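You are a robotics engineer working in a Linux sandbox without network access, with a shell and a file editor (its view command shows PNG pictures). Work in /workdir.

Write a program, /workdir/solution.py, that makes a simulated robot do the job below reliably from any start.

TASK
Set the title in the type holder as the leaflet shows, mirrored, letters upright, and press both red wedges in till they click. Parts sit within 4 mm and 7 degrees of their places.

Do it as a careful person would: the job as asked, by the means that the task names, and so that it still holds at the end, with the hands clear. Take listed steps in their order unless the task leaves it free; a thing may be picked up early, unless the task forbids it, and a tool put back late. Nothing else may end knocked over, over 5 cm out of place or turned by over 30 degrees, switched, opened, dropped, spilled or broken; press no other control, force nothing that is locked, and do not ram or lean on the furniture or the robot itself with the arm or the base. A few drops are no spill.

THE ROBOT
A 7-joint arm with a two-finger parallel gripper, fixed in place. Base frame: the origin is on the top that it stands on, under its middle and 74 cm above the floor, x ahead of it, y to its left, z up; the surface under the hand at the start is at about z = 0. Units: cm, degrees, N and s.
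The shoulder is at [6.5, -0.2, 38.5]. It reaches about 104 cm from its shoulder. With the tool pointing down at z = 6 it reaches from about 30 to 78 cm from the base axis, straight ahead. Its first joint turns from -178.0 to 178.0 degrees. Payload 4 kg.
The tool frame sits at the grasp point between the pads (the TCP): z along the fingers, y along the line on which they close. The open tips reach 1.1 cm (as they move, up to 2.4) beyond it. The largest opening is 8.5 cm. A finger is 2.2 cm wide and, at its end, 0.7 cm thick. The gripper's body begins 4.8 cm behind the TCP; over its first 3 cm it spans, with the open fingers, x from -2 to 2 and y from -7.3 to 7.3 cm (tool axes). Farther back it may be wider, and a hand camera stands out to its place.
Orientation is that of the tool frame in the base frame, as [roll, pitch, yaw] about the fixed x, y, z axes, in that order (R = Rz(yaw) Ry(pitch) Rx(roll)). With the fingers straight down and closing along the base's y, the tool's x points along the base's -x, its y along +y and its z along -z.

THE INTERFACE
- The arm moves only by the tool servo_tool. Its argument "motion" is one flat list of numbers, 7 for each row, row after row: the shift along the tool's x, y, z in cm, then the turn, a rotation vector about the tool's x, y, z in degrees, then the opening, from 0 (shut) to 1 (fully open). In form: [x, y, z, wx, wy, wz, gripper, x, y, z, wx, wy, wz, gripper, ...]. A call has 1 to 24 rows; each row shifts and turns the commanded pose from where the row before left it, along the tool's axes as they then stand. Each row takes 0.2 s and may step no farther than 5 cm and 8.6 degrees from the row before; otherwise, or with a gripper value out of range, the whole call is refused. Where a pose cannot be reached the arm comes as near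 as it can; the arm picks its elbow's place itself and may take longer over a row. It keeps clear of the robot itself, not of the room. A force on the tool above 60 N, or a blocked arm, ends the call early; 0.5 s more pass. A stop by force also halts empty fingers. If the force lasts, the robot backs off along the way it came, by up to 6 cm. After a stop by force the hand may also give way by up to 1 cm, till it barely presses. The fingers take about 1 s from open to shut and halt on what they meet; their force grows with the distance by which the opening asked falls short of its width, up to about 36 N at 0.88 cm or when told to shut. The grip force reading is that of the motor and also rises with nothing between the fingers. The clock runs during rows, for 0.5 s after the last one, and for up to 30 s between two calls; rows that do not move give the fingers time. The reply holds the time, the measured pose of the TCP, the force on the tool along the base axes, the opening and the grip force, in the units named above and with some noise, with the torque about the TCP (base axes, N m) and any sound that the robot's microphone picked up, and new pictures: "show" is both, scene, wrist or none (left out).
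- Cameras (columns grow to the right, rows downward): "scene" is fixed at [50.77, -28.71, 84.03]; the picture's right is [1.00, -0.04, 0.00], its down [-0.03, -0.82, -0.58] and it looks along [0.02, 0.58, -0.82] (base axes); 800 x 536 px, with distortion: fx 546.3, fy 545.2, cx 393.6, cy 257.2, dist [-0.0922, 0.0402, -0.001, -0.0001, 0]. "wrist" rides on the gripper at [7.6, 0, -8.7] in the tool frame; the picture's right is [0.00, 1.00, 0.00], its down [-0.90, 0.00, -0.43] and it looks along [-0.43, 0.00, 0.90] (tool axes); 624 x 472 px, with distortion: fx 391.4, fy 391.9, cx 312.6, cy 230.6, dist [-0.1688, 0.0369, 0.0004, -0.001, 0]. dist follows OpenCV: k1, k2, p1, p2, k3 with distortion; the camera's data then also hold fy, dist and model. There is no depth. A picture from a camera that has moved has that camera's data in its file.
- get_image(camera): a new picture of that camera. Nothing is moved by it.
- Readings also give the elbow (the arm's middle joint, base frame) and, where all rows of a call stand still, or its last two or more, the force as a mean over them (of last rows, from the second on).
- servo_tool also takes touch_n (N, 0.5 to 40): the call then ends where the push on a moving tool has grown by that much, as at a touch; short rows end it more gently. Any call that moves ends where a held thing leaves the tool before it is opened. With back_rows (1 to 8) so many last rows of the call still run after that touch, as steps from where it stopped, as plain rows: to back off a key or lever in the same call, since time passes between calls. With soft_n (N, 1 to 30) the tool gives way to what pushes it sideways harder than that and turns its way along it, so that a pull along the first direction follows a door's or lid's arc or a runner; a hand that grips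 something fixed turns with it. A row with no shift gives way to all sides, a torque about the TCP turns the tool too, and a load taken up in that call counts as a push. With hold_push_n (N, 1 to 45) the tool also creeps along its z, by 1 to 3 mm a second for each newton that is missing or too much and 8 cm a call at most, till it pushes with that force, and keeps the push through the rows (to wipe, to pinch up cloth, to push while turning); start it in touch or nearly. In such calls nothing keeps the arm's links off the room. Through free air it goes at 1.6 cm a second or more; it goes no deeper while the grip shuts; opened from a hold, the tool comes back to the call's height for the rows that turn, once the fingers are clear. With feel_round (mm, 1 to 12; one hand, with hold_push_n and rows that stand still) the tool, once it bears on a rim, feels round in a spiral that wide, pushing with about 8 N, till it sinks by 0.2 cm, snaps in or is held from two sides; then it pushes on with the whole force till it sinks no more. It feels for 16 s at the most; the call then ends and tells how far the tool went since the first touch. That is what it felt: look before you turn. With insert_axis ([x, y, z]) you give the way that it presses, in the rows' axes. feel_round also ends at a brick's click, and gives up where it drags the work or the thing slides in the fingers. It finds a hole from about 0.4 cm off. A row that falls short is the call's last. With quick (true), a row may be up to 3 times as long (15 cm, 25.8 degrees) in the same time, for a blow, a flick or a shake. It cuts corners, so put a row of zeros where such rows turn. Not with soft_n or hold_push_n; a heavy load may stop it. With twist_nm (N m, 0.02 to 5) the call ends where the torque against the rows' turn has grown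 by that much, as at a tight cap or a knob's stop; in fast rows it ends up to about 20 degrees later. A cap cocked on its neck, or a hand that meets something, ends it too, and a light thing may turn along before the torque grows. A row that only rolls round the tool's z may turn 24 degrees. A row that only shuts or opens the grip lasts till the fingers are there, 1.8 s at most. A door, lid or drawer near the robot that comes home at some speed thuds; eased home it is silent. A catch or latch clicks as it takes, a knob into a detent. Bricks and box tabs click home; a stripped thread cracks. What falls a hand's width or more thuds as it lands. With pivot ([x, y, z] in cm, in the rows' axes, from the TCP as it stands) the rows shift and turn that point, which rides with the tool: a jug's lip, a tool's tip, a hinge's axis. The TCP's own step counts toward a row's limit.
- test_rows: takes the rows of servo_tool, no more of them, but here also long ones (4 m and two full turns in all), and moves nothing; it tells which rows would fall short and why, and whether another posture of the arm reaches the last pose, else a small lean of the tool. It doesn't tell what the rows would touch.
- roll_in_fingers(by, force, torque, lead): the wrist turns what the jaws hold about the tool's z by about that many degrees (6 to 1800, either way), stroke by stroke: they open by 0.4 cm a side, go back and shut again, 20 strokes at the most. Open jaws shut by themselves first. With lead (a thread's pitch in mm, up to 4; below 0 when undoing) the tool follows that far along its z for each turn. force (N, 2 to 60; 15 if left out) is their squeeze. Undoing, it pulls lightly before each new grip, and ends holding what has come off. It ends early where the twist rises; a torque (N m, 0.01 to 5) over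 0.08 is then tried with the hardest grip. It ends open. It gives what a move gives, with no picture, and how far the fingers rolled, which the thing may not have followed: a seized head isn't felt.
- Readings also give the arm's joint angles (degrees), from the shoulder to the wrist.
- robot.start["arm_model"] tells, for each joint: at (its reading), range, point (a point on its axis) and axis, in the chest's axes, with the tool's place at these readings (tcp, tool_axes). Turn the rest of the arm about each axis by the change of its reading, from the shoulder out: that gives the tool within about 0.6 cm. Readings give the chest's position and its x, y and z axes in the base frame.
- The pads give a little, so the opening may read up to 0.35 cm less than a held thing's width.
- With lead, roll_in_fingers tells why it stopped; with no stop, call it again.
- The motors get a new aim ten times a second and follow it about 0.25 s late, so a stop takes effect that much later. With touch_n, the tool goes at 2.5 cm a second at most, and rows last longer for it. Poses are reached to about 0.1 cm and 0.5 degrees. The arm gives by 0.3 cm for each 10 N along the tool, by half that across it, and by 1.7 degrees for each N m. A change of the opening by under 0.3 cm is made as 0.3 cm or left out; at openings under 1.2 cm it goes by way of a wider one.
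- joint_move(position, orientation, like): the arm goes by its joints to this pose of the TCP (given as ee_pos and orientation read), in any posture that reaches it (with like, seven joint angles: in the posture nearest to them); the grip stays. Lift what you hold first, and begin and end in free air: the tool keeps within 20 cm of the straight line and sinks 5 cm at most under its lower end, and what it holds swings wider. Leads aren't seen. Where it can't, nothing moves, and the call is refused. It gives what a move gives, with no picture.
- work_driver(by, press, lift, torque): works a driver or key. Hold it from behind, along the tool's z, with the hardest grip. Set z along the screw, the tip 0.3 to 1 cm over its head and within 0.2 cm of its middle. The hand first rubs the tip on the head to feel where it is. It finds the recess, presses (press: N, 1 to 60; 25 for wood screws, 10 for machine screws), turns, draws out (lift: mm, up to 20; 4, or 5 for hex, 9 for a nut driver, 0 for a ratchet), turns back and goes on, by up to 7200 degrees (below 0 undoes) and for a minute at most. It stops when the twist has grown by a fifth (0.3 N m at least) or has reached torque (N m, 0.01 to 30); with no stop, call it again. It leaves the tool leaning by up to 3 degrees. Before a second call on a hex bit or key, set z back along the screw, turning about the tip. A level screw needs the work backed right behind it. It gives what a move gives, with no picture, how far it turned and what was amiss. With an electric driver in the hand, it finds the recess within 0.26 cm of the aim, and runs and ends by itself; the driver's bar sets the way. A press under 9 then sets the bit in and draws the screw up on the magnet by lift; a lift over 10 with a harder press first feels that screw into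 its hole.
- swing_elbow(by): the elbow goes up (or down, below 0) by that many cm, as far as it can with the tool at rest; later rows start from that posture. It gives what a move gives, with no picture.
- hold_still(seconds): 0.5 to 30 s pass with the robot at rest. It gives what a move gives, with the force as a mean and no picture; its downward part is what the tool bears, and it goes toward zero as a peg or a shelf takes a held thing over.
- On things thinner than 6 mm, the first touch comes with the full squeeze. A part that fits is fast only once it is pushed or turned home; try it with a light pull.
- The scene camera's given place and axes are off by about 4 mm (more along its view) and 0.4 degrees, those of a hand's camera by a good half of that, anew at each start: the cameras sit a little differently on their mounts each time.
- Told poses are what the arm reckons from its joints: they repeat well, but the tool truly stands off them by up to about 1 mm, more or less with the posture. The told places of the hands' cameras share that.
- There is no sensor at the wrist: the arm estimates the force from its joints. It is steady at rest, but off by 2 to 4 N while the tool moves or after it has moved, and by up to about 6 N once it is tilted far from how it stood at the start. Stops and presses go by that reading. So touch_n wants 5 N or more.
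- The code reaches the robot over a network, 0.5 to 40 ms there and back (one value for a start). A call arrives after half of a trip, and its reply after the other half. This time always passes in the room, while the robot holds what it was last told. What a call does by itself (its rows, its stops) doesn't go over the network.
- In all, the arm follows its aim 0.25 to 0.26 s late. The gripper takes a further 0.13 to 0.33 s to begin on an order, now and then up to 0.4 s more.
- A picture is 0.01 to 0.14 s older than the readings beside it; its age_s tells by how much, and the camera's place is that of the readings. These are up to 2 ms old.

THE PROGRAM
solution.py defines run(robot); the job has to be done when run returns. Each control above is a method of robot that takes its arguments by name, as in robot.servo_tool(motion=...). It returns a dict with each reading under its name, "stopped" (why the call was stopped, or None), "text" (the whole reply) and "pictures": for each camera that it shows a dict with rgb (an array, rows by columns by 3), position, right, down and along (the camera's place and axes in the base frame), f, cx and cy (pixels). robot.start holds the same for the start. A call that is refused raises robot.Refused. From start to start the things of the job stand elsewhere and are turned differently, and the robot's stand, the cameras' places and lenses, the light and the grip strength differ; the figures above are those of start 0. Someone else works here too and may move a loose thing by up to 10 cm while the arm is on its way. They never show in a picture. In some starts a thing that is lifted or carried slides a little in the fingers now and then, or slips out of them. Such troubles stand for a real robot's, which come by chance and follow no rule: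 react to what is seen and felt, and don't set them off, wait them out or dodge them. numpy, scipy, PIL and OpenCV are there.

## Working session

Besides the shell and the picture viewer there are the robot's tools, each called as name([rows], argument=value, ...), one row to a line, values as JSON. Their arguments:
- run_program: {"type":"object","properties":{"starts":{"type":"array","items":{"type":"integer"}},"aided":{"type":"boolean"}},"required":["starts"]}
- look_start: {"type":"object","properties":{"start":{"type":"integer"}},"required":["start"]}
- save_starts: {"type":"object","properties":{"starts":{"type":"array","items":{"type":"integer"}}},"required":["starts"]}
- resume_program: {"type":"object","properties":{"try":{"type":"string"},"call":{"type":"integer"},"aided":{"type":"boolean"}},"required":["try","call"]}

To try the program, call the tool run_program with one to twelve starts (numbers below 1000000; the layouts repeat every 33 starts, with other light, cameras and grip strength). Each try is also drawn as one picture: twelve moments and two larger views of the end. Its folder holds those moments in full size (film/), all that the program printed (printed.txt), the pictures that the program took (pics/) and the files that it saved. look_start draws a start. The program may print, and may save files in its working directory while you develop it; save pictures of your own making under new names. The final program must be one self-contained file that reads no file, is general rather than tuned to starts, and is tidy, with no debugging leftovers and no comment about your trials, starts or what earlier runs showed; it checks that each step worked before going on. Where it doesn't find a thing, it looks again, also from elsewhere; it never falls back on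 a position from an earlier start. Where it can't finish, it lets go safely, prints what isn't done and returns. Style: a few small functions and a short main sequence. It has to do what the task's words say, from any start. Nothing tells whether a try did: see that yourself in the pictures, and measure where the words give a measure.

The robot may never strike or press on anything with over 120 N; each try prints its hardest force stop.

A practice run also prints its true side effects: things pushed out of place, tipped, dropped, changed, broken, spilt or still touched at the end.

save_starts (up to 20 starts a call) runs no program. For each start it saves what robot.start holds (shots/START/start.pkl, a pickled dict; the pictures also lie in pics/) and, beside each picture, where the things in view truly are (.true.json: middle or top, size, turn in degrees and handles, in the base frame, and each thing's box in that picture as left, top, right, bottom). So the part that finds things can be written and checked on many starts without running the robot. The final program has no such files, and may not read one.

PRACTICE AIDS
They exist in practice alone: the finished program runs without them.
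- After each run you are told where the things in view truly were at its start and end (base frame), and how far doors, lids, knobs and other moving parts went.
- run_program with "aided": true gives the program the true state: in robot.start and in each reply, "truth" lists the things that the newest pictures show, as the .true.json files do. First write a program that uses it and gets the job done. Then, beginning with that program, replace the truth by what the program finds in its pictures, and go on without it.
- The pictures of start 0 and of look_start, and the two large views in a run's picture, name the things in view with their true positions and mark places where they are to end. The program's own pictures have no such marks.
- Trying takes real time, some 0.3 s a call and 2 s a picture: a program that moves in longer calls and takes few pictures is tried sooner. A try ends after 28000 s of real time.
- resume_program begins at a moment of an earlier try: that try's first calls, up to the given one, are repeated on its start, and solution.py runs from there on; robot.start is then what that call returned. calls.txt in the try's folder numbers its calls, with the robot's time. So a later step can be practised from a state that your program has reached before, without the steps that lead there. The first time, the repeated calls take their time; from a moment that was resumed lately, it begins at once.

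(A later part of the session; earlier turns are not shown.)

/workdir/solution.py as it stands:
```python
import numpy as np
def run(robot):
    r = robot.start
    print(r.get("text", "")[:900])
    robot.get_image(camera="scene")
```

```bash
cd /workdir && cat build.sh && wc -l src/*.py && cat src/p3.py
```

```text
#!/bin/bash
cd /workdir; cat src/p1.py src/p2.py src/p3.py src/p4.py src/p5.py > dev/core.py
if [ "$1" = final ]; then cp dev/core.py solution.py; else cat dev/core.py src/dev.py $1 > solution.py; fi
python -c "import ast;ast.parse(open('solution.py').read())" && wc -l dev/core.py
   90 src/dev.py
  367 src/p1.py
  147 src/p2.py
  189 src/p3.py
  280 src/p4.py
  323 src/p5.py
 1396 total


# ---------------------------------------------------------------- the arm

def tool(stances):
    """Tool poses of stances: x, y, z, the bearing of the camera's side, and a lean that raises the camera."""
    x, y, z, yaw, lean = np.moveaxis(np.asarray(stances, float), -1, 0)
    return frame(x, y, z, rz=yaw) @ frame(rx=180) @ frame(ry=lean)


def stance_of(pose, twist=0):
    """The stance of a tool pose, with the wrist wound by about this twist."""
    ahead = bearing(pose[:3, 3] - SHOULDER) + twist
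    lean = np.degrees(np.arctan2(pose[2, 0], -pose[2, 2]))
    return np.array([*pose[:3, 3], ahead + wrap(bearing(pose[:, 1]) + 90 - ahead), lean])


def plain_stance(ahead):
    """The easiest stance at this bearing, high above everything."""
    return np.array([*(SHOULDER + frame(rz=ahead)[:3, 0] * 48)[:2], HIGH, ahead, 0])


def forearm_of(poses):
    """The wrist's place and the way from the elbow to it at these tool poses, with the elbow up."""
    wrist = poses[..., :3, 3] - HAND * poses[..., :3, 2]
    x, y, z = np.moveaxis(wrist - SHOULDER, -1, 0)
    span, swing = np.sqrt(x * x + y * y + z * z), np.arctan2(y, x)
    bend = np.arccos(np.clip((span ** 2 + FOREARM ** 2 - UPPER_ARM ** 2) / (2 * span * FOREARM), -1, 1))
    slope = np.arctan2(z, np.hypot(x, y)) - bend
    return wrist, np.stack([np.cos(slope) * np.cos(swing), np.cos(slope) * np.sin(swing), np.sin(slope)], -1)


def strain(stances):
    """How awkward each stance is for the arm; infinite out of reach."""
    poses = tool(stances)
    wrist, forearm = forearm_of(poses)
    span = np.linalg.norm(wrist - SHOULDER, axis=-1)
    flex = np.degrees(np.arccos(np.clip((forearm * poses[..., :3, 2]).sum(-1), -1, 1)))
    twist = np.abs(np.asarray(stances)[..., 3] - bearing((wrist - SHOULDER).T))
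    folded_back = (poses[..., 2, 2] > forearm[..., 2] - 0.05) * ramp(-flex, -45, -25)
    overhead = ramp(-np.linalg.norm((wrist - SHOULDER)[..., :2], axis=-1), -26, -12)
    cost = ramp(np.abs(span - 50), 19, 23) + ramp(flex, 85, 110) + 2 * ramp(twist, 120, 190) ** 2
    cost += folded_back + 3 * overhead
    return np.where((span > 25.5) & (span < 72.7) & (flex < 110) & (twist < 195), cost, np.inf)


def finger_blocks(opening):
    """(low corner, high corner) of the blocks that make up both fingers, in the tool's axes."""
    tip, inner = np.interp(opening, (3, 5.5, 8.5), (FINGERTIP, 2.05, 1.1)), opening / 2
    blocks = [(1.1, inner, inner + 0.7, tip - 0.9, tip), (1.1, inner, inner + 1.3, tip - 4, tip - 0.9),
              (1.9, inner - 0.3, min(inner + 4.2, 7.3), tip - 7.5, tip - 4.2)]
    return [((-x, side * near, back), (x, side * far, front))
            for x, near, far, back, front in blocks for side in (-1, 1)]


@cache
def hand_points(*openings):
    """Points all over the fingers at these openings, the gripper's body, the wrist and the camera."""
    blocks = [block for opening in openings for block in finger_blocks(opening)]
    fingers = [grid(np.linspace(a[0], b[0], 7), (a[1], b[1]), np.linspace(a[2], b[2], 3)) for a, b in blocks]
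    body = grid((-4.2, 0, 4.2), (-4.2, 0, 4.2), (-9, -14, -19, -24, -29, -34))
    cameras = grid((-8, 6, 8.5, 10.5), (-2.2, 2.2), (-8, -12.5)), grid([8.5], (-4.6, 0, 4.6), (-15, -21))
    return np.vstack([*fingers, body, *cameras])


def in_between(stances, pace):
    """The stances, one for each row, along straight legs through these."""
    rows = []
    for a, b in zip(stances, stances[1:]):
        count = int(max(np.linalg.norm((b - a)[:3]) / pace, np.linalg.norm((b - a)[3:]) / 7.5)) + 1
        rows += list(np.linspace(a, b, count + 1)[1:])
    return np.array(rows)


class Arm:
    """Moves the tool from stance to stance, works the fingers and takes the hand camera's pictures."""

    def __init__(self, robot):
        self.robot, self.reply = robot, robot.start
        self.opening, self.held, self.clicked = 8.5, None, False
        self.mount, self.white = np.eye(4), None  # how the hand's camera sits, and its colour cast
        self.stance = stance_of(self.pose(), self.reply["joint angles"][6])

    def pose(self):
        pose = frame(*self.reply["ee_pos"])
        pose[:3, :3] = Rotation.from_euler("xyz", self.reply["orientation"], degrees=True).as_matrix()
        return pose

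    def twist(self):
        return self.stance[3] - bearing(self.stance[:3] - SHOULDER)

    def flipped(self):
        """Whether the shoulder or the wrist has gone over into its awkward posture."""
        joints = self.reply["joint angles"]
        return abs(joints[2]) > 90 or abs(joints[4]) > 110

    def raised(self, stance):
        """This stance, at least so high that the fingers and what they hold clear the pieces."""
        height = TRAVEL if self.held is None else TRAVEL + max(self.held[2, 3] - FINGERTIP, 0)
        return np.r_[stance[:2], max(stance[2], height), stance[3:]]

    def handiest(self, poses):
        """Of these tool poses, the stance that is easiest to take up from here."""
        return min(map(stance_of, poses), key=lambda stance: abs(stance[3] - self.stance[3]) / 200 + strain(stance))

    def rows(self, stances):
        poses = np.concatenate([self.pose()[None], tool(stances)])
        steps = inverse(poses[:-1]) @ poses[1:]
        turns = Rotation.from_matrix(steps[:, :3, :3]).as_rotvec(degrees=True)
        return np.c_[steps[:, :3, 3], turns, np.full(len(steps), self.opening / 8.5)]

    def straight(self, count, step=0):
        """Rows that each go this far along the fingers."""
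        return np.tile([0, 0, step, 0, 0, 0, self.opening / 8.5], (count, 1))

    def send(self, rows, **options):
        """Runs the rows and tells why they were stopped, if they were."""
        self.reply = self.robot.servo_tool(motion=np.ravel(rows).tolist(), **{"show": "none", **options})
        self.stance = stance_of(self.pose(), self.twist())
        self.clicked |= "snap" in str(self.reply.get("heard"))
        if self.held is not None and self.reply["grip_width"] < 0.4:
            raise Trouble("it slipped out of the fingers")
        return self.reply["stopped"]

    def go(self, *stances, pace=4.0, touch=None):
        """Moves through the stances; with touch (N) it stops at a contact, and tells whether there was one."""
        path = in_between([self.stance, *stances], pace)
        rows = np.vstack([self.rows(path), self.straight(1)])
        for first in range(0, len(rows), 24):
            self.stance = path[min(first + 12, len(path) - 1)]
            stopped = self.send(rows[first:first + 24], **({"touch_n": touch} if touch else {}))
            if touch and stopped and "as was asked" in stopped:
                return True
            if stopped:
                raise Trouble(stopped)
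        if np.linalg.norm((self.stance - stances[-1]) / (1, 1, 1, 4, 4)) > 1:
            raise Trouble("the arm fell short of its aim")
        return False

    def can_follow(self, stances):
        path = in_between([self.stance, *stances], 4)
        path = path[np.unique(np.linspace(0, len(path) - 1, 24).astype(int))]
        return not self.robot.test_rows(motion=self.rows(path).ravel().tolist()).get("would fall short")

    def rise(self):
        if self.raised(self.stance)[2] > self.stance[2] + 0.3:
            self.go(self.raised(self.stance), pace=2)

    def grip(self, opening):
        """Sets the fingers and returns the width that they reach."""
        self.opening = opening
        self.send(self.straight(1))
        self.send(self.straight(2))
        return self.reply["grip_width"]

    def lift_elbow(self):
        """Brings the elbow back up where it has swung out to the side."""
        wrist, forearm = forearm_of(self.pose())
        for _ in range(2):
            sag = (wrist - FOREARM * forearm)[2] - self.reply["elbow"][2]
            if sag > 5:
                with suppress(self.robot.Refused):
                    self.reply = self.robot.swing_elbow(by=float(min(2 * sag, 30)))

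    def unwind(self, ahead):
        """Goes high up at this bearing, into the arm's plain posture."""
        for ease in (0, 20, 20):
            x, y, z, yaw, lean = self.stance
            with suppress(Trouble):
                self.go(np.array([x, y, max(HIGH, z), yaw - ease * np.sign(self.reply["joint angles"][6]), lean]))
            if self.stance[2] > HIGH - 8:
                break
            self.lift_elbow()
        else:
            raise Trouble("the arm cannot rise from where it is")
        here = bearing(self.stance[:3] - SHOULDER)
        for heading in np.linspace(here, ahead, int(abs(ahead - here) / 70) + 2):
            pose = tool(plain_stance(heading))
            self.reply = self.robot.joint_move(
                position=pose[:3, 3].tolist(), like=[float(heading), 26, 0, 84, 0, 70, 0],
                orientation=Rotation.from_matrix(pose[:3, :3]).as_euler("xyz", degrees=True).tolist())
            self.stance = stance_of(self.pose())

    def look(self):
        self.send(self.straight(1), show="wrist")
        view = View(self.reply["pictures"]["wrist"], self.mount, self.white)
        for low, high in finger_blocks(self.reply["grip_width"]):
            view.cover(apply(self.pose(), grid(*zip(low, high))))
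        return view
```

```bash
cd /workdir && cat src/p4.py
```

```text
# ---------------------------------------------------------------- the bench

class Bench:
    """What is known of the things on the table, and moving about among them."""

    def __init__(self, robot):
        self.arm = Arm(robot)
        self.holder, self.leaflet, self.trays, self.red_spots = None, None, [], []
        self.pieces = [Piece(name) for name in [*LINES[0][1], *LINES[1][1], *SPARES]]
        self.busy = self.pieces[0]  # the piece that is being dealt with

    def ground(self):
        """The holder and the trays, as boxes."""
        rest = 8.5 - SLOT_END
        edges = [-6, *sorted(y + side * SLOT_HALF_WIDTH for y, _ in LINES for side in (-1, 1)), 6]
        boxes = [(self.holder @ frame(z=-HOLDER_TOP / 2), (17, 12, 2 * SLOT_FLOOR))]
        boxes += [(self.holder @ frame(y=(near + far) / 2), (17, far - near, HOLDER_TOP))
                  for near, far in zip(edges[::2], edges[1::2])]
        boxes += [(self.holder @ frame(x=side * (8.5 - rest / 2)), (rest, 12, HOLDER_TOP)) for side in (-1, 1)]
        for pose, (x, y) in self.trays:
            boxes.append((pose, (x, y, 2 * TRAY_FLOOR)))
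            boxes += [(pose @ frame(x=side * (x + 0.7) / 2), (0.7, y + 1.4, 2 * TRAY_RIM)) for side in (-1, 1)]
            boxes += [(pose @ frame(y=side * (y + 0.7) / 2), (x + 1.4, 0.7, 2 * TRAY_RIM)) for side in (-1, 1)]
        return boxes

    def support(self, places):
        """Height of what a piece would rest on at these places."""
        heights = np.zeros(len(places))
        for pose, size in self.ground():
            over = (np.abs(apply(inverse(pose), np.c_[places, heights])[:, :2]) < np.divide(size[:2], 2)).all(1)
            heights[over] = np.maximum(heights[over], pose[2, 3] + size[2] / 2)
        return heights

    def tall_things(self):
        """The leaflet with its prop, and the robot's stand, with room to spare."""
        return [(self.leaflet @ frame(z=-9.3, rx=3), (45, 34, 21)), (frame(2.4, 5), (24, 38, 24))]

    def headroom(self, stances, opening=8.5):
        """How far the hand and the forearm, bent or in line with it, keep from the tall things."""
        poses, tall = tool(stances), self.tall_things()
        wrist, forearm = forearm_of(poses)
        bones = np.array([wrist - length * way for way in (forearm, poses[:, :3, 2]) for length in (5, 10, 15, 20)])
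        return np.minimum(distance(apply(poses, hand_points(opening)), tall).min(1), distance(bones, tall).min(0) - 5)

    def low_things(self, piece):
        """The ground and the other pieces."""
        return self.ground() + [(other.pose, other.size) for other in self.pieces if other is not piece and other.known]

    def obstacles(self, piece):
        return self.low_things(piece) + self.tall_things()

    def others(self, piece):
        """Poses of the other pieces whose places are known."""
        return np.reshape([other.pose for other in self.pieces if other is not piece and other.known], (-1, 4, 4))

    def table(self, along, back):
        """Places on the table, so far along the row of trays and so far towards the leaflet from the holder."""
        row = frame(*self.holder[:2, 3], rz=bearing(self.leaflet[:, 0]))
        return frame(*apply(row, grid(along, back, [0])).T)

    def free_spot(self, piece=None):
        """A bare place in easy reach, before or beside the trays and the holder."""
        places = self.table(np.arange(-42, 43, 2), np.arange(-26, 1, 2))
        room = distance(places[:, :3, 3], self.obstacles(piece) + [(spot, (3, 3, 3)) for spot in self.red_spots])
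        stretch = np.maximum(np.abs(apart(places, frame(*SHOULDER)) - 49) - 5, 0)
        return places[np.argmin(stretch - np.minimum(room, 10) + 0.1 * apart(places, self.holder))]

    def on_holder(self, piece):
        return piece.known and self.support(piece.pose[None, :2, 3])[0] > 1 and apart(piece.pose, self.holder) < 10

    def routes(self, goal, piece):
        """Ways to a stance that keep clear of tall things; a held piece goes over as little as it can."""
        start = self.arm.stance
        corners = np.array([start[:2], goal[:2], self.free_spot(piece)[:2, 3]])
        shares = [(a, b, 5 - a - b) for a in range(6) for b in range(6 - a)]
        halfway = plain_stance((bearing(start[:3] - SHOULDER) + bearing(goal[:3] - SHOULDER)) / 2)
        vias = [*np.dot(shares, corners) / 5, halfway[:2]]
        routes = [[goal]] + [[np.r_[via, z, start[3:]], np.r_[via, z, goal[3:]], goal]
                             for via in vias for z in (min(start[2], goal[2]), HIGH)]
        routes.append([np.r_[start[:2], HIGH, start[3:]], np.r_[goal[:2], HIGH, goal[3:]], goal])
        costs = []
        for route in routes:
            path = in_between([start, *route], 2)
            cost, room = 1 + np.minimum(strain(path), 20), self.headroom(path)
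            if piece:
                cost += 6 * (apart(tool(path)[:, None], self.others(piece)) < 3.5).sum(1)
                cost += 2 * (self.support(path[:, :2]) > 1)
            costs.append(cost[1:].sum() if room.min() >= min(0, room[0], room[-1]) else np.inf)
        return [routes[index] for index in np.argsort(costs)[:6] if np.isfinite(costs[index])]

    def travel(self, goal, piece=None):
        """Goes to a stance above the pieces, if need be by way of the arm's plain posture."""
        ahead = bearing(goal[:3] - SHOULDER)
        if self.arm.flipped() and not piece:
            with suppress(Trouble, self.arm.robot.Refused):
                self.arm.unwind(ahead)
        for unwound in (False, True):
            if unwound:
                self.arm.unwind(ahead)
            for route in self.routes(goal, piece):
                if self.arm.can_follow(route):
                    self.arm.go(*route, pace=2.5 if piece else 4.5)
                    return self.arm.lift_elbow()
        raise Trouble("there is no way to that place")

    def look_round(self, centre, away, count, lean=0):
        """Views of a place from this many sides, with the camera this far away and at about this lean."""
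        ahead = bearing(centre[:3, 3] - SHOULDER)
        stances = grid(*centre[:2, 3, None], [1.5], ahead + np.arange(-135, 136, 15), np.arange(-15, 61, 15))
        stances[:, :3] = apply(tool(stances), -(EYE + away * GAZE)[None])[:, 0]
        stances[:, 2] = np.maximum(stances[:, 2], TRAVEL)
        stances = stances[(self.headroom(stances) > 0) & (strain(stances) < 1.2)]
        if not len(stances):
            raise Trouble("that place is out of sight")
        eyes, cost = apply(tool(stances), EYE[None])[:, 0], 4 * strain(stances) + 0.2 * np.abs(stances[:, 4] - lean)
        chosen = [np.argmin(cost + 0.1 * np.abs(stances[:, 3] - ahead))]
        while len(chosen) < count:
            chosen.append(np.argmax(np.linalg.norm(eyes[:, None] - eyes[chosen], axis=2).min(1) - cost))
        self.arm.rise()
        if self.arm.held is None:
            self.arm.opening = 8.5
        views = []
        for stance in sorted(stances[np.unique(chosen)], key=itemgetter(3), reverse=bool(self.arm.twist() > 0)):
            self.travel(stance)
            views.append(self.arm.look())
        return views

    def find_upright(self, views, pieces, centre, radius):
        """Finds the types among these pieces that stand round the centre, by their faces."""
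        found = []
        levels = np.unique(np.round(self.support(spots(centre, radius, 0.5)), 1))
        for piece in {piece.name: piece for piece in pieces if piece.name in FACES}.values():
            seeds = np.concatenate([face_seeds(view, piece.name, frame(*centre[:2, 3], level + 1.4), radius)
                                    for view, level in product(views, levels)])
            seeds = seeds[np.abs(seeds[:, 2, 3] - 1.4 - self.support(seeds[:, :2, 3])) < 0.1]
            scores = likeness(views, piece.name, seeds)[0] if len(seeds) else np.zeros(1)
            while scores.max() > 0.5 and len(found) < 60:
                seed = seeds[scores.argmax()]
                scores[apart(seeds, seed) < 1] = 0
                found.append((*refit(views, piece, seed), piece.name))
        for score, pose, name in sorted(found, key=best, reverse=True):
            twins = [piece for piece in pieces if piece.name == name and not piece.known]
            if score > 0.82 and twins and (apart(self.others(None), pose) > 0.9).all():
                self.note(views, min(twins, key=lambda twin: 0 if twin.pose is None else apart(twin.pose, pose)), pose)

    def misfit(self, piece, pose):
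        """A penalty for a pose at which the piece would float, or cut into something."""
        points = piece.shape.ends[:, 0]
        room = clearance(apply(pose, np.vstack([points, points / 2])), self.low_things(piece)).min()
        return np.clip(room - 0.2, 0, 0.2) if room > -0.3 else np.inf

    def find_box(self, views, piece, centre, radius):
        """Finds a piece round the centre by its outline, however it lies."""
        shape, blur, places = piece.shape, 0.15 * views[0].scale(centre), spots(centre, radius, 0.4)
        points = np.c_[places, self.support(places) + 0.8]
        points = points[clearance(points, [(other.pose, other.size + 0.8) for other in self.pieces if other.known]) > 0]
        tint, detail = (np.mean([view.read(name, view.pixels(points), spread * blur) for view in views], 0)
                        for name, spread in ((shape.tint, 1.5), ("detail", 5)))
        points = points[np.argsort(-(tint + 0.2) * detail)[:800]]
        seeds = [turned(points[:, :2], points[:, 2] - 0.8 + piece.height(stand) / 2, np.arange(0, 180, 15), stand)
                 for stand in STANDS[[0, 1, 3]]]
        fits = search(views, shape, np.concatenate(seeds), 0.4, blur, 8)
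        for _, pose in fits[:2]:
            for seed in other_sides(pose):
                seed[2, 3] += (piece.height(seed) - piece.height(pose)) / 2
                fits += search(views, shape, seed[None], 0.6, blur, 1)
        level = [pose for _, pose in sorted(fits, key=best, reverse=True)[:3]]
        fits += [(score - 0.1, pose) for score, pose in tilted_fits(views, shape, level, blur)]
        score, pose = max(((score - self.misfit(piece, pose), pose) for score, pose in fits), key=best)
        if score > 0.4 + 0.25 * shape.vivid:
            self.note(views, piece, pose)

    def note(self, views, piece, pose):
        expected = frame(rz=bearing(self.leaflet[:, 0])) if piece.pose is None else piece.pose
        piece.pose, piece.headed = way_round(views, piece, pose, expected)
        piece.known = True
        piece.trail.append(piece.pose)

    def confirm(self, views, piece, play=0.15):
        """Checks that a piece still lies where it is thought to, and measures it afresh."""
        score, pose = refit(views, piece, piece.pose, play)
        piece.known = bool(score > (0.7 if len(views) == 1 else 0.58) and apart(pose, piece.pose) < 0.7)
        if piece.known:
            piece.pose = pose
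        return piece.known

    def survey(self, centre, radius, wanted=()):
        """Looks round a place, checks the pieces that should be there and looks for the wanted ones."""
        views = self.look_round(centre, 2.4 * radius, 3, -15 if radius < 9 else 0)
        for pose, size in find_trays(views, centre, 30):
            self.trays = [(pose, size) if apart(pose, old[0]) < 11 and size.prod() > 300 else old for old in self.trays]
        if apart(centre, self.holder) < 9:
            self.check_holder(views)
        near = [piece for piece in self.pieces if piece.known and apart(piece.pose, centre) < radius - 1]
        missing = [piece for piece in near if not piece.locked and not self.confirm(views, piece)]
        self.find_upright(views, [piece for piece in self.pieces if not piece.known], centre, radius)
        for piece in [*wanted, *missing]:
            if not piece.known:
                self.find_box(views, piece, centre, radius)
        for piece in missing:
            piece.known = piece.known or self.buried(piece)
        return views

    def buried(self, piece):
        """Whether another piece lies over the place of this one, and may hide it."""
        others = self.others(piece)
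        return bool(((apart(others, piece.pose) < 2.8) & (others[:, 2, 3] > piece.pose[2, 3] + 0.7)).any())

    def locate(self, piece):
        """Looks for a piece where it was last, then all over the table."""
        places = [(pose, radius) for pose in piece.trail[:-3:-1] for radius in (8, 14)]
        if piece.name == "wedge":
            places += [(spot, 8) for spot in self.red_spots if (apart(self.others(piece), spot) > 2.5).all()]
        last = piece.trail[-1] if piece.trail else self.holder
        sweep = sorted(self.table(range(-40, 41, 20), (-18, 2)), key=lambda spot: apart(spot, last))
        for centre, radius in 2 * (places + [(spot, 15) for spot in sweep]):
            with suppress(Trouble, self.arm.robot.Refused):
                self.survey(centre, radius, [piece])
            if piece.known:
                return
        raise GiveUp(f"the {piece.name} is nowhere to be seen")

    def check_holder(self, views):
        """Measures the holder afresh; where it has been moved, looks for it again."""
        for _ in range(3):
            pose = remeasure(views, HOLDER, self.holder, ((2, 0.1), (0, 0.03)), 1)
            if match(views, HOLDER, pose[None], 0.7, 0)[0] > 0.33:
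                return self.move_holder(pose)
            score, pose = find_holder(self.look_round(self.holder, 34, 2, 15), self.holder, 12)
            if score > 0.7:
                self.move_holder(pose)
            views = self.look_round(self.holder, 22, 3)
        raise Trouble("the holder is nowhere to be seen")

    def move_holder(self, pose):
        for piece in filter(self.on_holder, self.pieces):
            piece.pose = pose @ inverse(self.holder) @ piece.pose
        self.holder = pose

    def overviews(self):
        """The fixed camera's view, again with the arm elsewhere, then the hand camera's from high above."""
        arm, views = self.arm, []
        yield [View(arm.robot.start["pictures"]["scene"])]
        for ahead in (65, 35, 5, -25):
            arm.unwind(ahead)
            arm.go(arm.stance + [0, 0, 12, 0, 25])
            views.append(arm.look())
            yield [View(arm.robot.get_image(camera="scene")["pictures"]["scene"])]
        yield views

    def get_bearings(self):
        """Finds the trays, the holder, the leaflet and anything red, and calibrates the hand's camera."""
        for views in self.overviews():
            self.trays = find_trays(views, frame(*SHOULDER), 95)[:2]
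            if len(self.trays) == 2:
                score, self.holder = find_holder(views, (self.trays[0][0] + self.trays[1][0]) / 2, 18)
                sheet, self.leaflet = find_leaflet(views, self.holder, self.trays)
                if score > 0.7 and sheet > 0.45:
                    break
        else:
            raise GiveUp("the holder, the trays and the leaflet were not all found")
        self.red_spots = find_red_spots(views, self.holder)
        self.arm.unwind(bearing(self.holder[:3, 3] - SHOULDER))
        for _ in range(3):
            self.holder = find_holder(self.look_round(self.holder, 34, 1, 15), self.holder, 12)[1]
            views = self.look_round(self.holder, 30, 2, 15) + self.look_round(self.holder, 20, 4)
            score, mount, holder = calibrate(views, self.holder)
            if score > 0.4:
                self.holder, self.arm.mount, self.arm.white = holder, mount, views[0].white
                return
        raise Trouble("the holder could not be measured")

    def take_stock(self):
        """Looks into both trays for all the pieces, and measures the leaflet from nearer by."""
        views = []
        for pose, _ in list(self.trays):
            views += self.survey(pose, 13, [piece for piece in self.pieces if piece.name not in FACES])
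        self.leaflet = remeasure(views, LEAFLET, self.leaflet, ((5, 0.8), (1.5, 0.2)), 0.001)
```

```bash
cd /workdir && cat src/p5.py && cat src/dev.py
```

```text
# ---------------------------------------------------------------- handling

def approach(stance):
    """The stance above the pieces from which the fingers go in to this one."""
    way = tool(stance)[:3, 2]
    return np.r_[stance[:3] - way * max((stance[2] - TRAVEL) / way[2], 4), stance[3:]]


def grasp_options(piece, goals, axes, skews):
    """(cost, stances, grasp) of grasps at its middle that can take the piece to one of the goals, the best first."""
    options = []
    for axis, side, skew in product(axes, (-1, 1), skews):
        across, squared = side * piece.pose[:3, axis], piece.pose.copy()
        closing = frame(rz=bearing(across) + skew)[:3, 0]
        squared[:3, :3] = Rotation.align_vectors(closing, across)[0].as_matrix() @ piece.pose[:3, :3]
        widths = np.array([piece.size[axis], np.abs(closing @ piece.pose[:3, :3]) @ piece.size])
        for lean, (cost, goal) in product(range(-30, 61, 10), goals):
            hand = tool([*squared[:3, 3], bearing(closing) + 90, lean]) @ frame(z=-FINGERTIP)
            grasp = Grasp(inverse(hand) @ squared, inverse(piece.pose) @ hand, None, widths, goal)
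            start, end = stance_of(hand), stance_of(goal @ inverse(grasp.held))
            if abs(across[2]) < 0.72 and abs(goal[2, axis]) < 0.1 and -36 < end[4] < 63:
                stances = np.array([approach(start), start, start + [0, 0, 6, 0, 0], end + [0, 0, 6, 0, 0], end])
                cost += strain(stances).sum() / 2.5 + (abs(lean) + abs(end[4])) / 50 + abs(end[3] - start[3]) / 400
                cost += 3 * abs(across[2]) + abs(skew) / 15 + 0.2 * max(piece.tries - 2, 0) * RANDOM.random()
                options.append((cost, stances, grasp))
    return sorted((option for option in options if np.isfinite(option[0])), key=best)


def fit_fingers(piece, grasp, obstacles):
    """(worth, grasp) with the fingers set for the firmest hold and the most room, at both ends of the way."""
    shifts = grid(np.arange(-2, 2.01, 0.1), [0], np.arange(-1.6, 1.61, 0.1))
    pad = grid(np.arange(-1.05, 1.1, 0.15), [0], FINGERTIP - np.arange(0.05, 3.5, 0.15))
    area = (np.abs(apply(inverse(grasp.held), pad + shifts[:, None])) < piece.size / 2).all(2).sum(1) * 0.15 ** 2
    shifts, area, fits = shifts[area > 0.2], area[area > 0.2], []
    for extra, cost in ((1.4, 0.15), (0.6, 0.65)):
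        points, room = hand_points(grasp.widths[0], round(grasp.widths[1] + extra, 1)), np.inf
        for pose in (piece.pose @ grasp.hand, grasp.goal @ inverse(grasp.held)):
            near = [box for box in obstacles if distance(apply(pose, points), [box]).min() < 3]
            gaps = clearance(apply(pose, points), near)
            close = points[gaps < max(3, gaps.min() + 0.1)]
            room = np.minimum(room, clearance(apply(pose, close + shifts[:, None]), near).min(1))
        worth = np.minimum(area, 2.2) + 0.3 * np.minimum(room, 0.5) - 12 * np.maximum(0.18 - room, 0)
        worth = np.where(room > 0.02, worth - cost - 0.05 * np.abs(shifts[:, 0]), -np.inf)
        shift = frame(*shifts[worth.argmax()])
        fits.append((worth.max(), grasp._replace(held=inverse(shift) @ grasp.held, hand=grasp.hand @ shift,
                                                 opening=grasp.widths[1] + extra)))
    return max(fits, key=best)


def plan_grasp(bench, piece, goals, axes=(0, 1, 2), skews=(0,)):
    """The best grasp that takes the piece to one of the goals, each a (cost, pose); None if there is none."""
    value, choice = -np.inf, None
    for cost, stances, grasp in grasp_options(piece, goals, axes, skews):
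        if 2.2 - cost > value and bench.headroom(stances, grasp.widths[0]).min() > 0:
            worth, grasp = fit_fingers(piece, grasp, bench.obstacles(piece))
            if worth - cost > value:
                value, choice = worth - cost, grasp
    return choice


def pick(bench, piece, grasp, leeway):
    """Has a last look at the piece, takes it and lifts it."""
    arm = bench.arm
    arm.opening = grasp.opening
    bench.travel(approach(stance_of(piece.pose @ grasp.hand)))
    if not bench.confirm([arm.look()], piece, 0.2) and not piece.stays_put():
        raise Trouble("it is no longer where it was")
    stance = stance_of(piece.pose @ grasp.hand, arm.twist())
    arm.go(approach(stance))
    if arm.go(stance, pace=0.5, touch=8) and arm.stance[2] > stance[2] + 0.4:
        raise Trouble("the fingers met something")
    held = grasp.held.copy()
    held[[0, 2], 3] += (inverse(arm.pose()) @ tool(stance))[[0, 2], 3]
    if not grasp.widths[0] - leeway < arm.grip(0) < grasp.widths[1] + leeway:
        arm.grip(grasp.opening)
        raise Trouble("the fingers did not close on it")
    arm.held, arm.clicked = held, False
    arm.rise()


def release(arm, piece):
    piece.pose, arm.held = arm.pose() @ arm.held, None
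    piece.trail.append(piece.pose)
    arm.grip(arm.reply["grip_width"] + 1.2)
    arm.rise()


def put_down(bench, piece, goals):
    """Sets the held piece down by touch at one of these poses; it is looked at afresh before it is used."""
    arm = bench.arm
    stance = arm.handiest(goals @ inverse(arm.held))
    bench.travel(arm.raised(stance), piece)
    if not arm.go(stance + [0, 0, 1.2, 0, 0], pace=0.5, touch=7):
        arm.go(stance, pace=0.25, touch=6)
    release(arm, piece)
    piece.known = False


def insert(bench, piece, place):
    """Lowers the held piece into its slot, a little short of its place, and slides it up to its neighbour."""
    arm, gap, twist = bench.arm, 0 if piece.name == "wedge" else 0.4, 0

    def stance(x=0, y=0, z=0):
        return stance_of(bench.holder @ frame(x, y, z) @ place @ inverse(arm.held), twist)

    bench.travel(arm.raised(stance(-gap)), piece)
    twist = arm.twist()
    bench.check_holder([arm.look()])
    bench.travel(arm.raised(stance(-gap)), piece)
    if not gap and not arm.go(stance(-0.4, 0, 3.5), stance(-0.4, 0, 1.4), pace=0.5, touch=7):
        arm.go(stance(0.08, 0, 1.4), stance(0, 0, 1.4), pace=0.15)  # a wedge closes up the line from above the slot
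    for x, y in ((0, 0), (0, 0.08), (0, -0.08), (-0.1, 0), (0.1, 0), (-0.1, 0.14), (-0.1, -0.14)):
        if not arm.go(stance(x - gap, y, 1.4), pace=0.5, touch=7):
            arm.go(stance(x - gap, y, 0.06), pace=0.2, touch=6)
        height = arm.stance[2] - stance()[2]
        if height < 0.55:
            break
        arm.go(arm.stance + [0, 0, 0.6, 0, 0])
    else:
        raise Trouble("it does not go into its slot")
    if gap:
        arm.go(stance(0, y, max(height, 0.08)), pace=0.15)
    release(arm, piece)
    piece.pose, view = bench.holder @ place, arm.look()
    bench.check_holder([view])
    bench.confirm([view], piece)


def press(bench, wedge):
    """Presses a wedge down with the shut fingertips, harder and harder, till it clicks."""
    arm = bench.arm
    top = arm.handiest(wedge.pose @ frame(z=wedge.size[2] / 2 + FINGERTIP, rz=(0, 90, 180, 270)) @ frame(rx=180))
    arm.grip(0)
    bench.travel(arm.raised(top + [0, 0, 3, 0, 0]))
    resting = arm.reply["wrist_force"][2]
    arm.go(top - [0, 0, 0.5, 0, 0], pace=0.25, touch=6)
    for _ in range(20):
        deeper = arm.rows([np.r_[top[:2], arm.stance[2] - 0.2, top[3:]]])  # also undoes the arm's sideways sag
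        at_limit = arm.reply["wrist_force"][2] - resting > 50 or arm.stance[2] < top[2] - 0.8
        if arm.clicked or at_limit or arm.send(deeper):
            break
    arm.send(arm.straight(4, -1))
    arm.rise()
    if not arm.clicked:
        raise Trouble("it did not click")


def let_go(bench, piece):
    """After trouble: lifts the hand clear, and sets what it holds on a free spot, back, or right where it is."""
    arm = bench.arm
    for resort in (0, 0, 1, 2, 2):
        with suppress(Trouble, arm.robot.Refused):
            if arm.held is not None and arm.reply["grip_width"] < 0.4:
                piece.pose, arm.held = arm.pose() @ arm.held, None
                piece.trail.append(piece.pose)
            arm.rise()
            if arm.held is not None:
                free = [goal for _, goal in staging(bench, piece, piece.stand()[:1])]
                below = arm.pose() @ arm.held
                below[2, 3] = piece.height(below) / 2
                put_down(bench, piece, (free, [piece.pose], [below])[resort])
            return
    if arm.held is not None:
        release(arm, piece)


# ---------------------------------------------------------------- the job

def places_of(line):
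    """(name, pose in the holder) of each piece of a line; the wedge takes the middle of what is left."""
    y, names = line
    edge, places = SLOT_END, []
    for name in names:
        width, _, height = Piece(name).size
        x = (edge - SLOT_END) / 2 if name == "wedge" else edge - 0.02 - width / 2
        places.append((name, frame(x, y, SLOT_FLOOR + (height - HOLDER_TOP) / 2)))
        edge = x - width / 2
    return places


def sits_at(bench, piece, place):
    if not piece.known or not piece.upright():
        return False
    off = inverse(bench.holder @ place) @ piece.pose
    lined_up = off[0, 0] > np.cos(np.radians(8)) if piece.name in FACES else abs(off[0, 0]) > 0.9
    return np.abs(off[:3, 3]).max() < 0.25 and lined_up


def seated(bench, line):
    """The pieces that sit at the places of a line, up to its first gap."""
    pieces = []
    for name, place in places_of(line):
        there = [piece for piece in bench.pieces if piece.name == name and sits_at(bench, piece, place)]
        if not there:
            break
        pieces.append(there[0])
    return pieces


def staging(bench, piece, stands):
    """(cost, pose) of ways to set a piece down on a free spot, at best across the arm's reach."""
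    spot = bench.free_spot(piece)
    ahead = bearing(spot[:3, 3] - SHOULDER)
    return [(abs(abs(turn) - 90) / 90 * bool(stand),
             spot @ frame(z=piece.height(STANDS[stand]) / 2, rz=ahead + turn) @ STANDS[stand])
            for stand in stands for turn in range(-135, 181, 45)]


def carry(bench, piece, goals, skews=(0,)):
    """Takes a piece to one of these goals; tells whether it could be grasped for that."""
    grasp = plan_grasp(bench, piece, goals, skews=skews)
    if grasp:
        pick(bench, piece, grasp, 0.5)
        put_down(bench, piece, [grasp.goal])
    return bool(grasp)


def set_aside(bench, piece):
    """Moves a piece to a free spot, the right way up if it can; tells whether it could be grasped."""
    stand, flat = piece.stand()
    staged = flat and apart(piece.pose, bench.free_spot(piece)) < 8
    choices = [[0]] if piece.headed or staged or stand == 0 else []
    choices += [[1, 2, 3, 4]] * (stand == 5) + [[stand]]
    return (any(carry(bench, piece, staging(bench, piece, stands)) for stands in choices)
            or carry(bench, piece, staging(bench, piece, [stand]), skews=(-42, -28, -14, 14, 28, 42)))


def set_in(bench, piece, place):
    """Takes an upright piece straight to its place; tells whether it could be grasped for that."""
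    turns = (0,) if piece.name in FACES else (0, 180)
    goals = [(turn / 360, bench.holder @ place @ frame(rz=turn)) for turn in turns]
    grasp = piece.upright() and plan_grasp(bench, piece, goals, axes=(1,))
    if grasp:
        place = inverse(bench.holder) @ grasp.goal
        pick(bench, piece, grasp, 0.2)
        insert(bench, piece, place)
    return bool(grasp)


def effort(piece, goal):
    """How much it takes to bring a piece to this pose; one that has got lost is dealt with first."""
    return apart(piece.pose, goal) + 20 * (not piece.upright()) if piece.known else 0


def next_move(bench, line):
    """Clears one stray piece off the holder, or brings the line's next piece one step nearer to its place."""
    name, place = places_of(line)[len(seated(bench, line))]
    loose = [piece for piece in bench.pieces if not any(piece in seated(bench, each) for each in LINES)]
    twins = [piece for piece in loose if piece.name == name]
    bench.busy = piece = min(twins, key=lambda twin: effort(twin, bench.holder @ place))
    if not piece.known:
        return bench.locate(piece)
    strays = [other for other in loose if other is not piece and bench.on_holder(other)]
    if not strays and set_in(bench, piece, place):
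        return
    movable = [other for other in bench.pieces if other.known and not other.locked and other.name not in SPARES]
    hindering = [other for other in movable if apart(other.pose, piece.pose) < 4]
    for other in strays + sorted(hindering, key=lambda other: apart(other.pose, piece.pose)):
        bench.busy = other
        if set_aside(bench, other):
            return bench.locate(other)
    raise Trouble("it cannot be grasped")


def work_on_line(bench, line):
    """Makes the next move on a line, or looks it over and presses its wedge; tells whether it is locked."""
    pieces = seated(bench, line)
    if len(pieces) < len(line[1]):
        next_move(bench, line)
    elif not bench.arm.clicked:
        bench.busy = pieces[-1]
        bench.survey(bench.holder @ frame(y=line[0]), 8.5)
        if seated(bench, line) == pieces:
            press(bench, pieces[-1])
    else:
        for piece in pieces:
            piece.locked = True
        return True
    return False


def mind_spare(bench, piece):
    """Stands a spare type up again if it has been upset; tells whether it stands as it did."""
    bench.busy = piece
    bench.locate(piece)
    if piece.upright() and piece.pose[:3, 0] @ piece.trail[0][:3, 0] > np.cos(np.radians(20)):
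        return True
    if not carry(bench, piece, [(0, piece.trail[0])]) and not set_aside(bench, piece):
        raise Trouble("it cannot be grasped")
    return False


def persevere(bench, step, subject):
    """Repeats a step till it tells that all is done; after trouble, the piece concerned is looked for afresh."""
    while bench.busy.tries < 30:
        try:
            if step(bench, subject):
                return
        except (Trouble, bench.arm.robot.Refused) as trouble:
            print(f"{bench.busy.name}: {trouble}")
            bench.busy.known = False
            let_go(bench, bench.busy)
        bench.busy.tries += 1
    raise GiveUp(f"the {bench.busy.name} could not be set")


def run(robot):
    bench, undone = Bench(robot), [" ".join(names) for _, names in LINES] + ["checking the spare types"]
    try:
        bench.get_bearings()
        bench.take_stock()
        for line in LINES:
            persevere(bench, work_on_line, line)
            undone.pop(0)
        for piece in bench.pieces:
            if piece.name in SPARES and piece.trail:
                persevere(bench, mind_spare, piece)
    except (GiveUp, Trouble, robot.Refused) as trouble:
        print(f"Not done, as {trouble}:", "; ".join(undone))
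    with suppress(Trouble, robot.Refused):
        bench.arm.go(np.r_[bench.arm.stance[:2], max(20, bench.arm.stance[2]), bench.arm.stance[3:]])


# ======== development wrapper (not part of the final program) ========
import pickle as _pk, time as _time, traceback as _tb, builtins as _b
np.set_printoptions(suppress=True, linewidth=200, precision=2)
_L = open('log.txt', 'w'); _S = dict(n=0, bench=None, truth={}, t0=_time.time())
def _log(*a):
    b = _S['bench']
    _b.print('[%4.0f v%d]' % (b.arm.reply['clock'] if b else 0, _S['n']), *a, file=_L, flush=True)
def print(*a):
    _log('PRINT', *a); _S['f'] = _S.get('f', 0) + 1
    if 'Not done' in a[0]: _b.print(*a)
def _ps(p):
    if p is None: return 'None'
    return '(%.2f %.2f %.2f y%.0f up%s)' % (*p[:3, 3], bearing(p[:, 0]), np.round(p[2, :3], 2).tolist() if p[2, 2] < .999 else '')
_N = {'2': 'two', '0': 'zero', '6': 'six'}
def _true(name, p):
    key = {'spacer': 'spacer block', 'wedge': 'locking wedge'}.get(name) or (' %s type' % _N.get(name, name.lower()))
    L = [t for t in _S['bench'].arm.reply.get('truth') or _S.get('last', []) if key in t['name']]
    if not L or p is None: return ''
    t = min(L, key=lambda t: np.linalg.norm(t['centre'] - p[:3, 3]))
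    return 'TRUE d%s y%.0f t%d' % (np.array(t['centre']) - p[:3, 3], t['yaw'], t['tilt'])
def _wrap(owner, name, after):
    f = getattr(owner, name) if owner else globals()[name]
    def g(*a, **k):
        t0 = _time.time()
        try: r = f(*a, **k)
        except Trouble as e:
            _log(name, 'RAISED', str(e)[:70]); raise
        try: m = after(r, *a, **k)
        except _Abort: raise
        except Exception as e: m = 'LOGError %r' % e
        if m is not None: _log(name, m, '%.0fs' % (_time.time() - t0) if _time.time() - t0 > 3 else '')
        return r
    setattr(owner, name, g) if owner else globals().__setitem__(name, g)
def _look(v, arm):
    _S['n'] += 1; v.n = _S['n']; _S['last'] = arm.reply.get('truth') or []
    b = _S['bench']; pic = dict(v.picture); pic['rgb'] = cv2.imencode('.png', pic['rgb'])[1]
    _pk.dump(dict(pic=pic, mount=arm.mount, white=arm.white, tool=arm.pose(), width=arm.reply['grip_width'], held=arm.held, truth=arm.reply.get('truth'),
                  holder=b.holder, leaflet=b.leaflet, trays=b.trays, pieces=[(p.name, p.pose, p.known, p.headed) for p in b.pieces]), open('v%03d.pkl' % v.n, 'wb'))
_wrap(Arm, 'look', _look)
_wrap(Bench, '__init__', lambda r, b, robot: _S.update(bench=b))
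_wrap(None, 'find_holder', lambda r, *a: '%.2f %s' % (r[0], _ps(r[1])))
_wrap(None, 'find_leaflet', lambda r, *a: '%.2f %s' % (r[0], _ps(r[1])))
_wrap(None, 'calibrate', lambda r, *a: '%.2f %s %s' % (r[0], r[1][:3, 3], _ps(r[2])))
_wrap(Bench, 'get_bearings', lambda r, b: 'red %s' % [np.round(s[:2, 3]).tolist() for s in b.red_spots])
_wrap(Bench, 'note', lambda r, b, v, p, pose: '%s %s headed=%s fit %.2f %s' % (p.name, _ps(p.pose), p.headed, match(v, p.shape, p.pose[None], .7)[0], _true(p.name, p.pose)))
_wrap(Bench, 'survey', lambda r, b, c, rad, w=(): '%s r%d lost: %s' % (c[:2, 3], rad, [p.name for p in b.pieces if not p.known]))
def _refit(r, views, piece, pose, play=.15):
    import sys
    who = sys._getframe(2).f_code.co_name
    if who == 'find_upright' or (len(views) > 1 and r[0] > .9 and apart(r[1], pose) < .15): return
    return '%s %s %.2f d%s %.1f %s' % (who, piece.name, r[0], (inverse(pose) @ r[1])[:2, 3], bearing((inverse(pose) @ r[1])[:, 0]), _true(piece.name, r[1]))
_wrap(None, 'refit', _refit)
_ch = Bench.check_holder
def _check(b, views):
    h = b.holder; _ch(b, views); d = inverse(h) @ b.holder; sc = match(views, HOLDER, b.holder[None], .7, 0)[0]
    if sc < .5 or np.abs(d[:2, 3]).max() > .07: _log('holder', '%.2f' % sc, d[:2, 3], '%.2f' % bearing(d[:, 0]))
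Bench.check_holder = _check
_mf = Bench.misfit
_fb = Bench.find_box
def _find_box(b, views, piece, centre, radius):
    import sys
    def tr(fr, ev, arg):
        if ev == 'return' and fr.f_code is _fb.__code__: _S['fb'] = (fr.f_locals.get('score'), fr.f_locals.get('pose'))
    sys.setprofile(tr)
    try: _fb(b, views, piece, centre, radius)
    finally: sys.setprofile(None)
    if not piece.known: _log('nobox', piece.name, '%.2f' % _S['fb'][0], _ps(_S['fb'][1]), _true(piece.name, _S['fb'][1]))
Bench.find_box = _find_box
class _Abort(Exception): pass
_LIMIT = 1500
def _watch(r, arm, *a, **k):
    if arm.reply['clock'] > _LIMIT or _S.get('f', 0) > 30: raise _Abort()
_wrap(Arm, 'go', _watch)
_wrap(Arm, 'unwind', lambda r, arm, a: (_S.update(u=_S.get('u', 0) + 1), round(a))[1])
_wrap(Arm, 'send', lambda r, arm, *a, **k: _S.update(e=min(_S.get('e', 99), arm.reply['elbow'][2])))
_wrap(None, 'plan_grasp', lambda r, b, p, *a, **k: '%s ' % p.name + ('None' if r is None else 'w%.1f+%.1f held%s %s -> %s' % (r.widths[0], r.opening - r.widths[0], r.held[:3, 3], stance_of(p.pose @ r.hand).round(), stance_of(r.goal @ inverse(r.held)).round())))
_wrap(None, 'pick', lambda r, b, p, *g: '%s w%.2f J%s' % (p.name, b.arm.reply['grip_width'], np.round(b.arm.reply['joint angles']).astype(int)))
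_wrap(None, 'put_down', lambda r, b, p, g: '%s %s' % (p.name, _ps(p.pose)))
_wrap(None, 'insert', lambda r, b, p, pl: '%s known=%s off%s J%s' % (p.name, p.known, (inverse(b.holder @ pl) @ p.pose)[:3, 3], np.round(b.arm.reply['joint angles']).astype(int)))
_wrap(None, 'press', lambda r, *a: 'ok')
_wrap(Arm, 'go', lambda r, arm, *s, **k: 'touch %.2f above F%s' % (arm.stance[2] - s[-1][2], arm.reply['wrist_force']) if r else None)
_wrap(Arm, 'can_follow', lambda r, arm, s: None if r else 'NO %s from %s J%s' % (np.round(s).tolist(), arm.stance.round(), arm.reply['joint angles']))
_wrap(Arm, 'send', lambda r, arm, *a, **k: 'heard %s F%s' % (arm.reply['heard'], arm.reply['wrist_force']) if arm.reply.get('heard') else None)
_run = run
def run(robot):
    try: _run(robot)
    except Exception: _log(_tb.format_exc()); _b.print(_tb.format_exc()[-200:])
    _log('END real %.0fs' % (_time.time() - _S['t0']), _S['bench'].arm.reply['text'].split('hardest')[1:], 'unwinds', _S.get('u'), 'lowest elbow', _S.get('e'))
```

```bash
cd /workdir && cat dev/hr.py; ls -d runs/* 2>/dev/null | tail -15; ls; cat dev/g.sh; cat dev/an.py; cat dev/x_drop2.py
```

```text
exec(open('dev/core.py').read());exec(open('dev/u.py').read())
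import re,os
for run in sys.argv[1:]:
    N=len(glob.glob(f'runs/{run}/v*.pkl')); b=ldb(ldv(run,N)); calls=sorted(int(f.split('_')[0]) for f in os.listdir(f'runs/{run}/pics') if f.endswith('wrist.png'))
    out=[]
    for n in range(1,N+1):
        s=stance_of(ld(run,'v%03d'%n)['tool']); b.tall_things=lambda:[(b.leaflet@frame(z=-5),(42,30.6,10))]
        out.append((b.headroom([s])[0],n,s))
    print(run,ps(b.leaflet),len(calls))
    for h,n,s in sorted(sorted(out,key=best)[:6],key=lambda a:a[1]): print('  %.1f v%d call %d'%(h,n,calls[min(n,len(calls)-1)]),s.round())
runs/029_start262
runs/029_start295
runs/029_start296
runs/030_start264
runs/030_start265
runs/030_start266
runs/030_start267
runs/030_start268
runs/030_start270
runs/030_start272
runs/030_start277
runs/030_start279
runs/030_start286
runs/030_start287
runs/030_start289
build.sh
dev
pics
runs
shots
solution.py
src
start0
#!/bin/bash
# g.sh run t0 t1
awk -v a=$2 -v b=$3 '{t=$0; sub(/^\[ */,"",t); t=t+0; if(t>=a&&t<=b)print}' runs/$1/log.txt | grep -v "can_follow\|RAISED\|refit confirm [^ ]* \(0.[89]\|1\.\)" | sed -E 's/ +/ /g; s/lost: \[[^]]*\]//; s/-?0\.0([],])/0\1/g' | awk '{k=$3" "$4" "$5" "$6; if(k!=p)print; p=k}' | cut -c1-140
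import sys,re,glob
for f in sorted(glob.glob(f'runs/{sys.argv[1]}*/log.txt')):
    print('==',f.split('/')[1]); last=None; inj=False; n=0
    for l in open(f):
        m=re.match(r'\[ *(\d+) v(\d+)\] (.*)',l)
        if not m:
            if 'Error' in l: print('   ',l.strip()[:150])
            continue
        t,v,s=int(m[1]),int(m[2]),re.sub(r' +',' ',m[3]); w=s.split(); show=False
        d=re.search(r'TRUE d\[([^\]]*)\]',s)
        if w[0]=='note' and d and max(abs(float(x)) for x in d[1].split())>0.2: show=True
        if w[0]=='refit' and d and float(w[3])>.7 and max(abs(float(x)) for x in d[1].split())>0.25: show=True
        if w[0]=='refit' and float(w[3])<.75: show=True
        if w[0]=='INJECTED': inj=True; n+=1
        if w[0]=='PRINT':
            show=not inj; inj=False
        if w[0] in('END','SLID') or (w[0]=='holder'and (float(w[1])<.42 or max(abs(float(x)) for x in re.search(r'\[(.*)\]',s)[1].split())>.15)): show=True
        if w[0]=='insert' and 'off' in s and ('known=False' in s or max(abs(float(x)) for x in re.search(r'off\[([^\]]*)\]',s)[1].split())>.25): show=True
        if w[0]=='go' and w[1]=='touch' and float(w[2])>1.3: show=True
        if show and s[:28]!=last: print(' ',t,'v%d'%v,s[:150],'inj%d'%n if w[0]=='END' and n else '')
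        if show: last=s[:28]
_LIMIT = 3000
_R = np.random.default_rng(int(_time.time() * 1000) % 2**31)
_send = Arm.send
_D = dict(n=0, per={})
def _dsend(arm, rows, **o):
    b = _S['bench']; rows = np.array(rows)
    if arm.held is not None and not o and len(rows) > 5 and _D['n'] < 12 and _D['per'].get(id(b.busy), 0) < 1 and _R.random() < .5:
        k = len(rows) - 3 if _R.random() < .35 else _R.integers(0, 3) if _R.random() < .3 else _R.integers(0, len(rows) - 2)
        rows[k:, 6] = (arm.reply['grip_width'] + 1) / 8.5; rows = np.vstack([rows[:k + 4], [0, 0, 0, 0, 0, 0, rows[-1, 6]]])[:24]
        _D['n'] += 1; _D['per'][id(b.busy)] = 1
        _send(arm, rows); _log('INJECTED', b.busy.name, k, arm.stance.round(1))
        _send(arm, arm.straight(1)); _send(arm, arm.straight(2)); _log('still held?')
        return None
    return _send(arm, rows, **o)
Arm.send = _dsend
```

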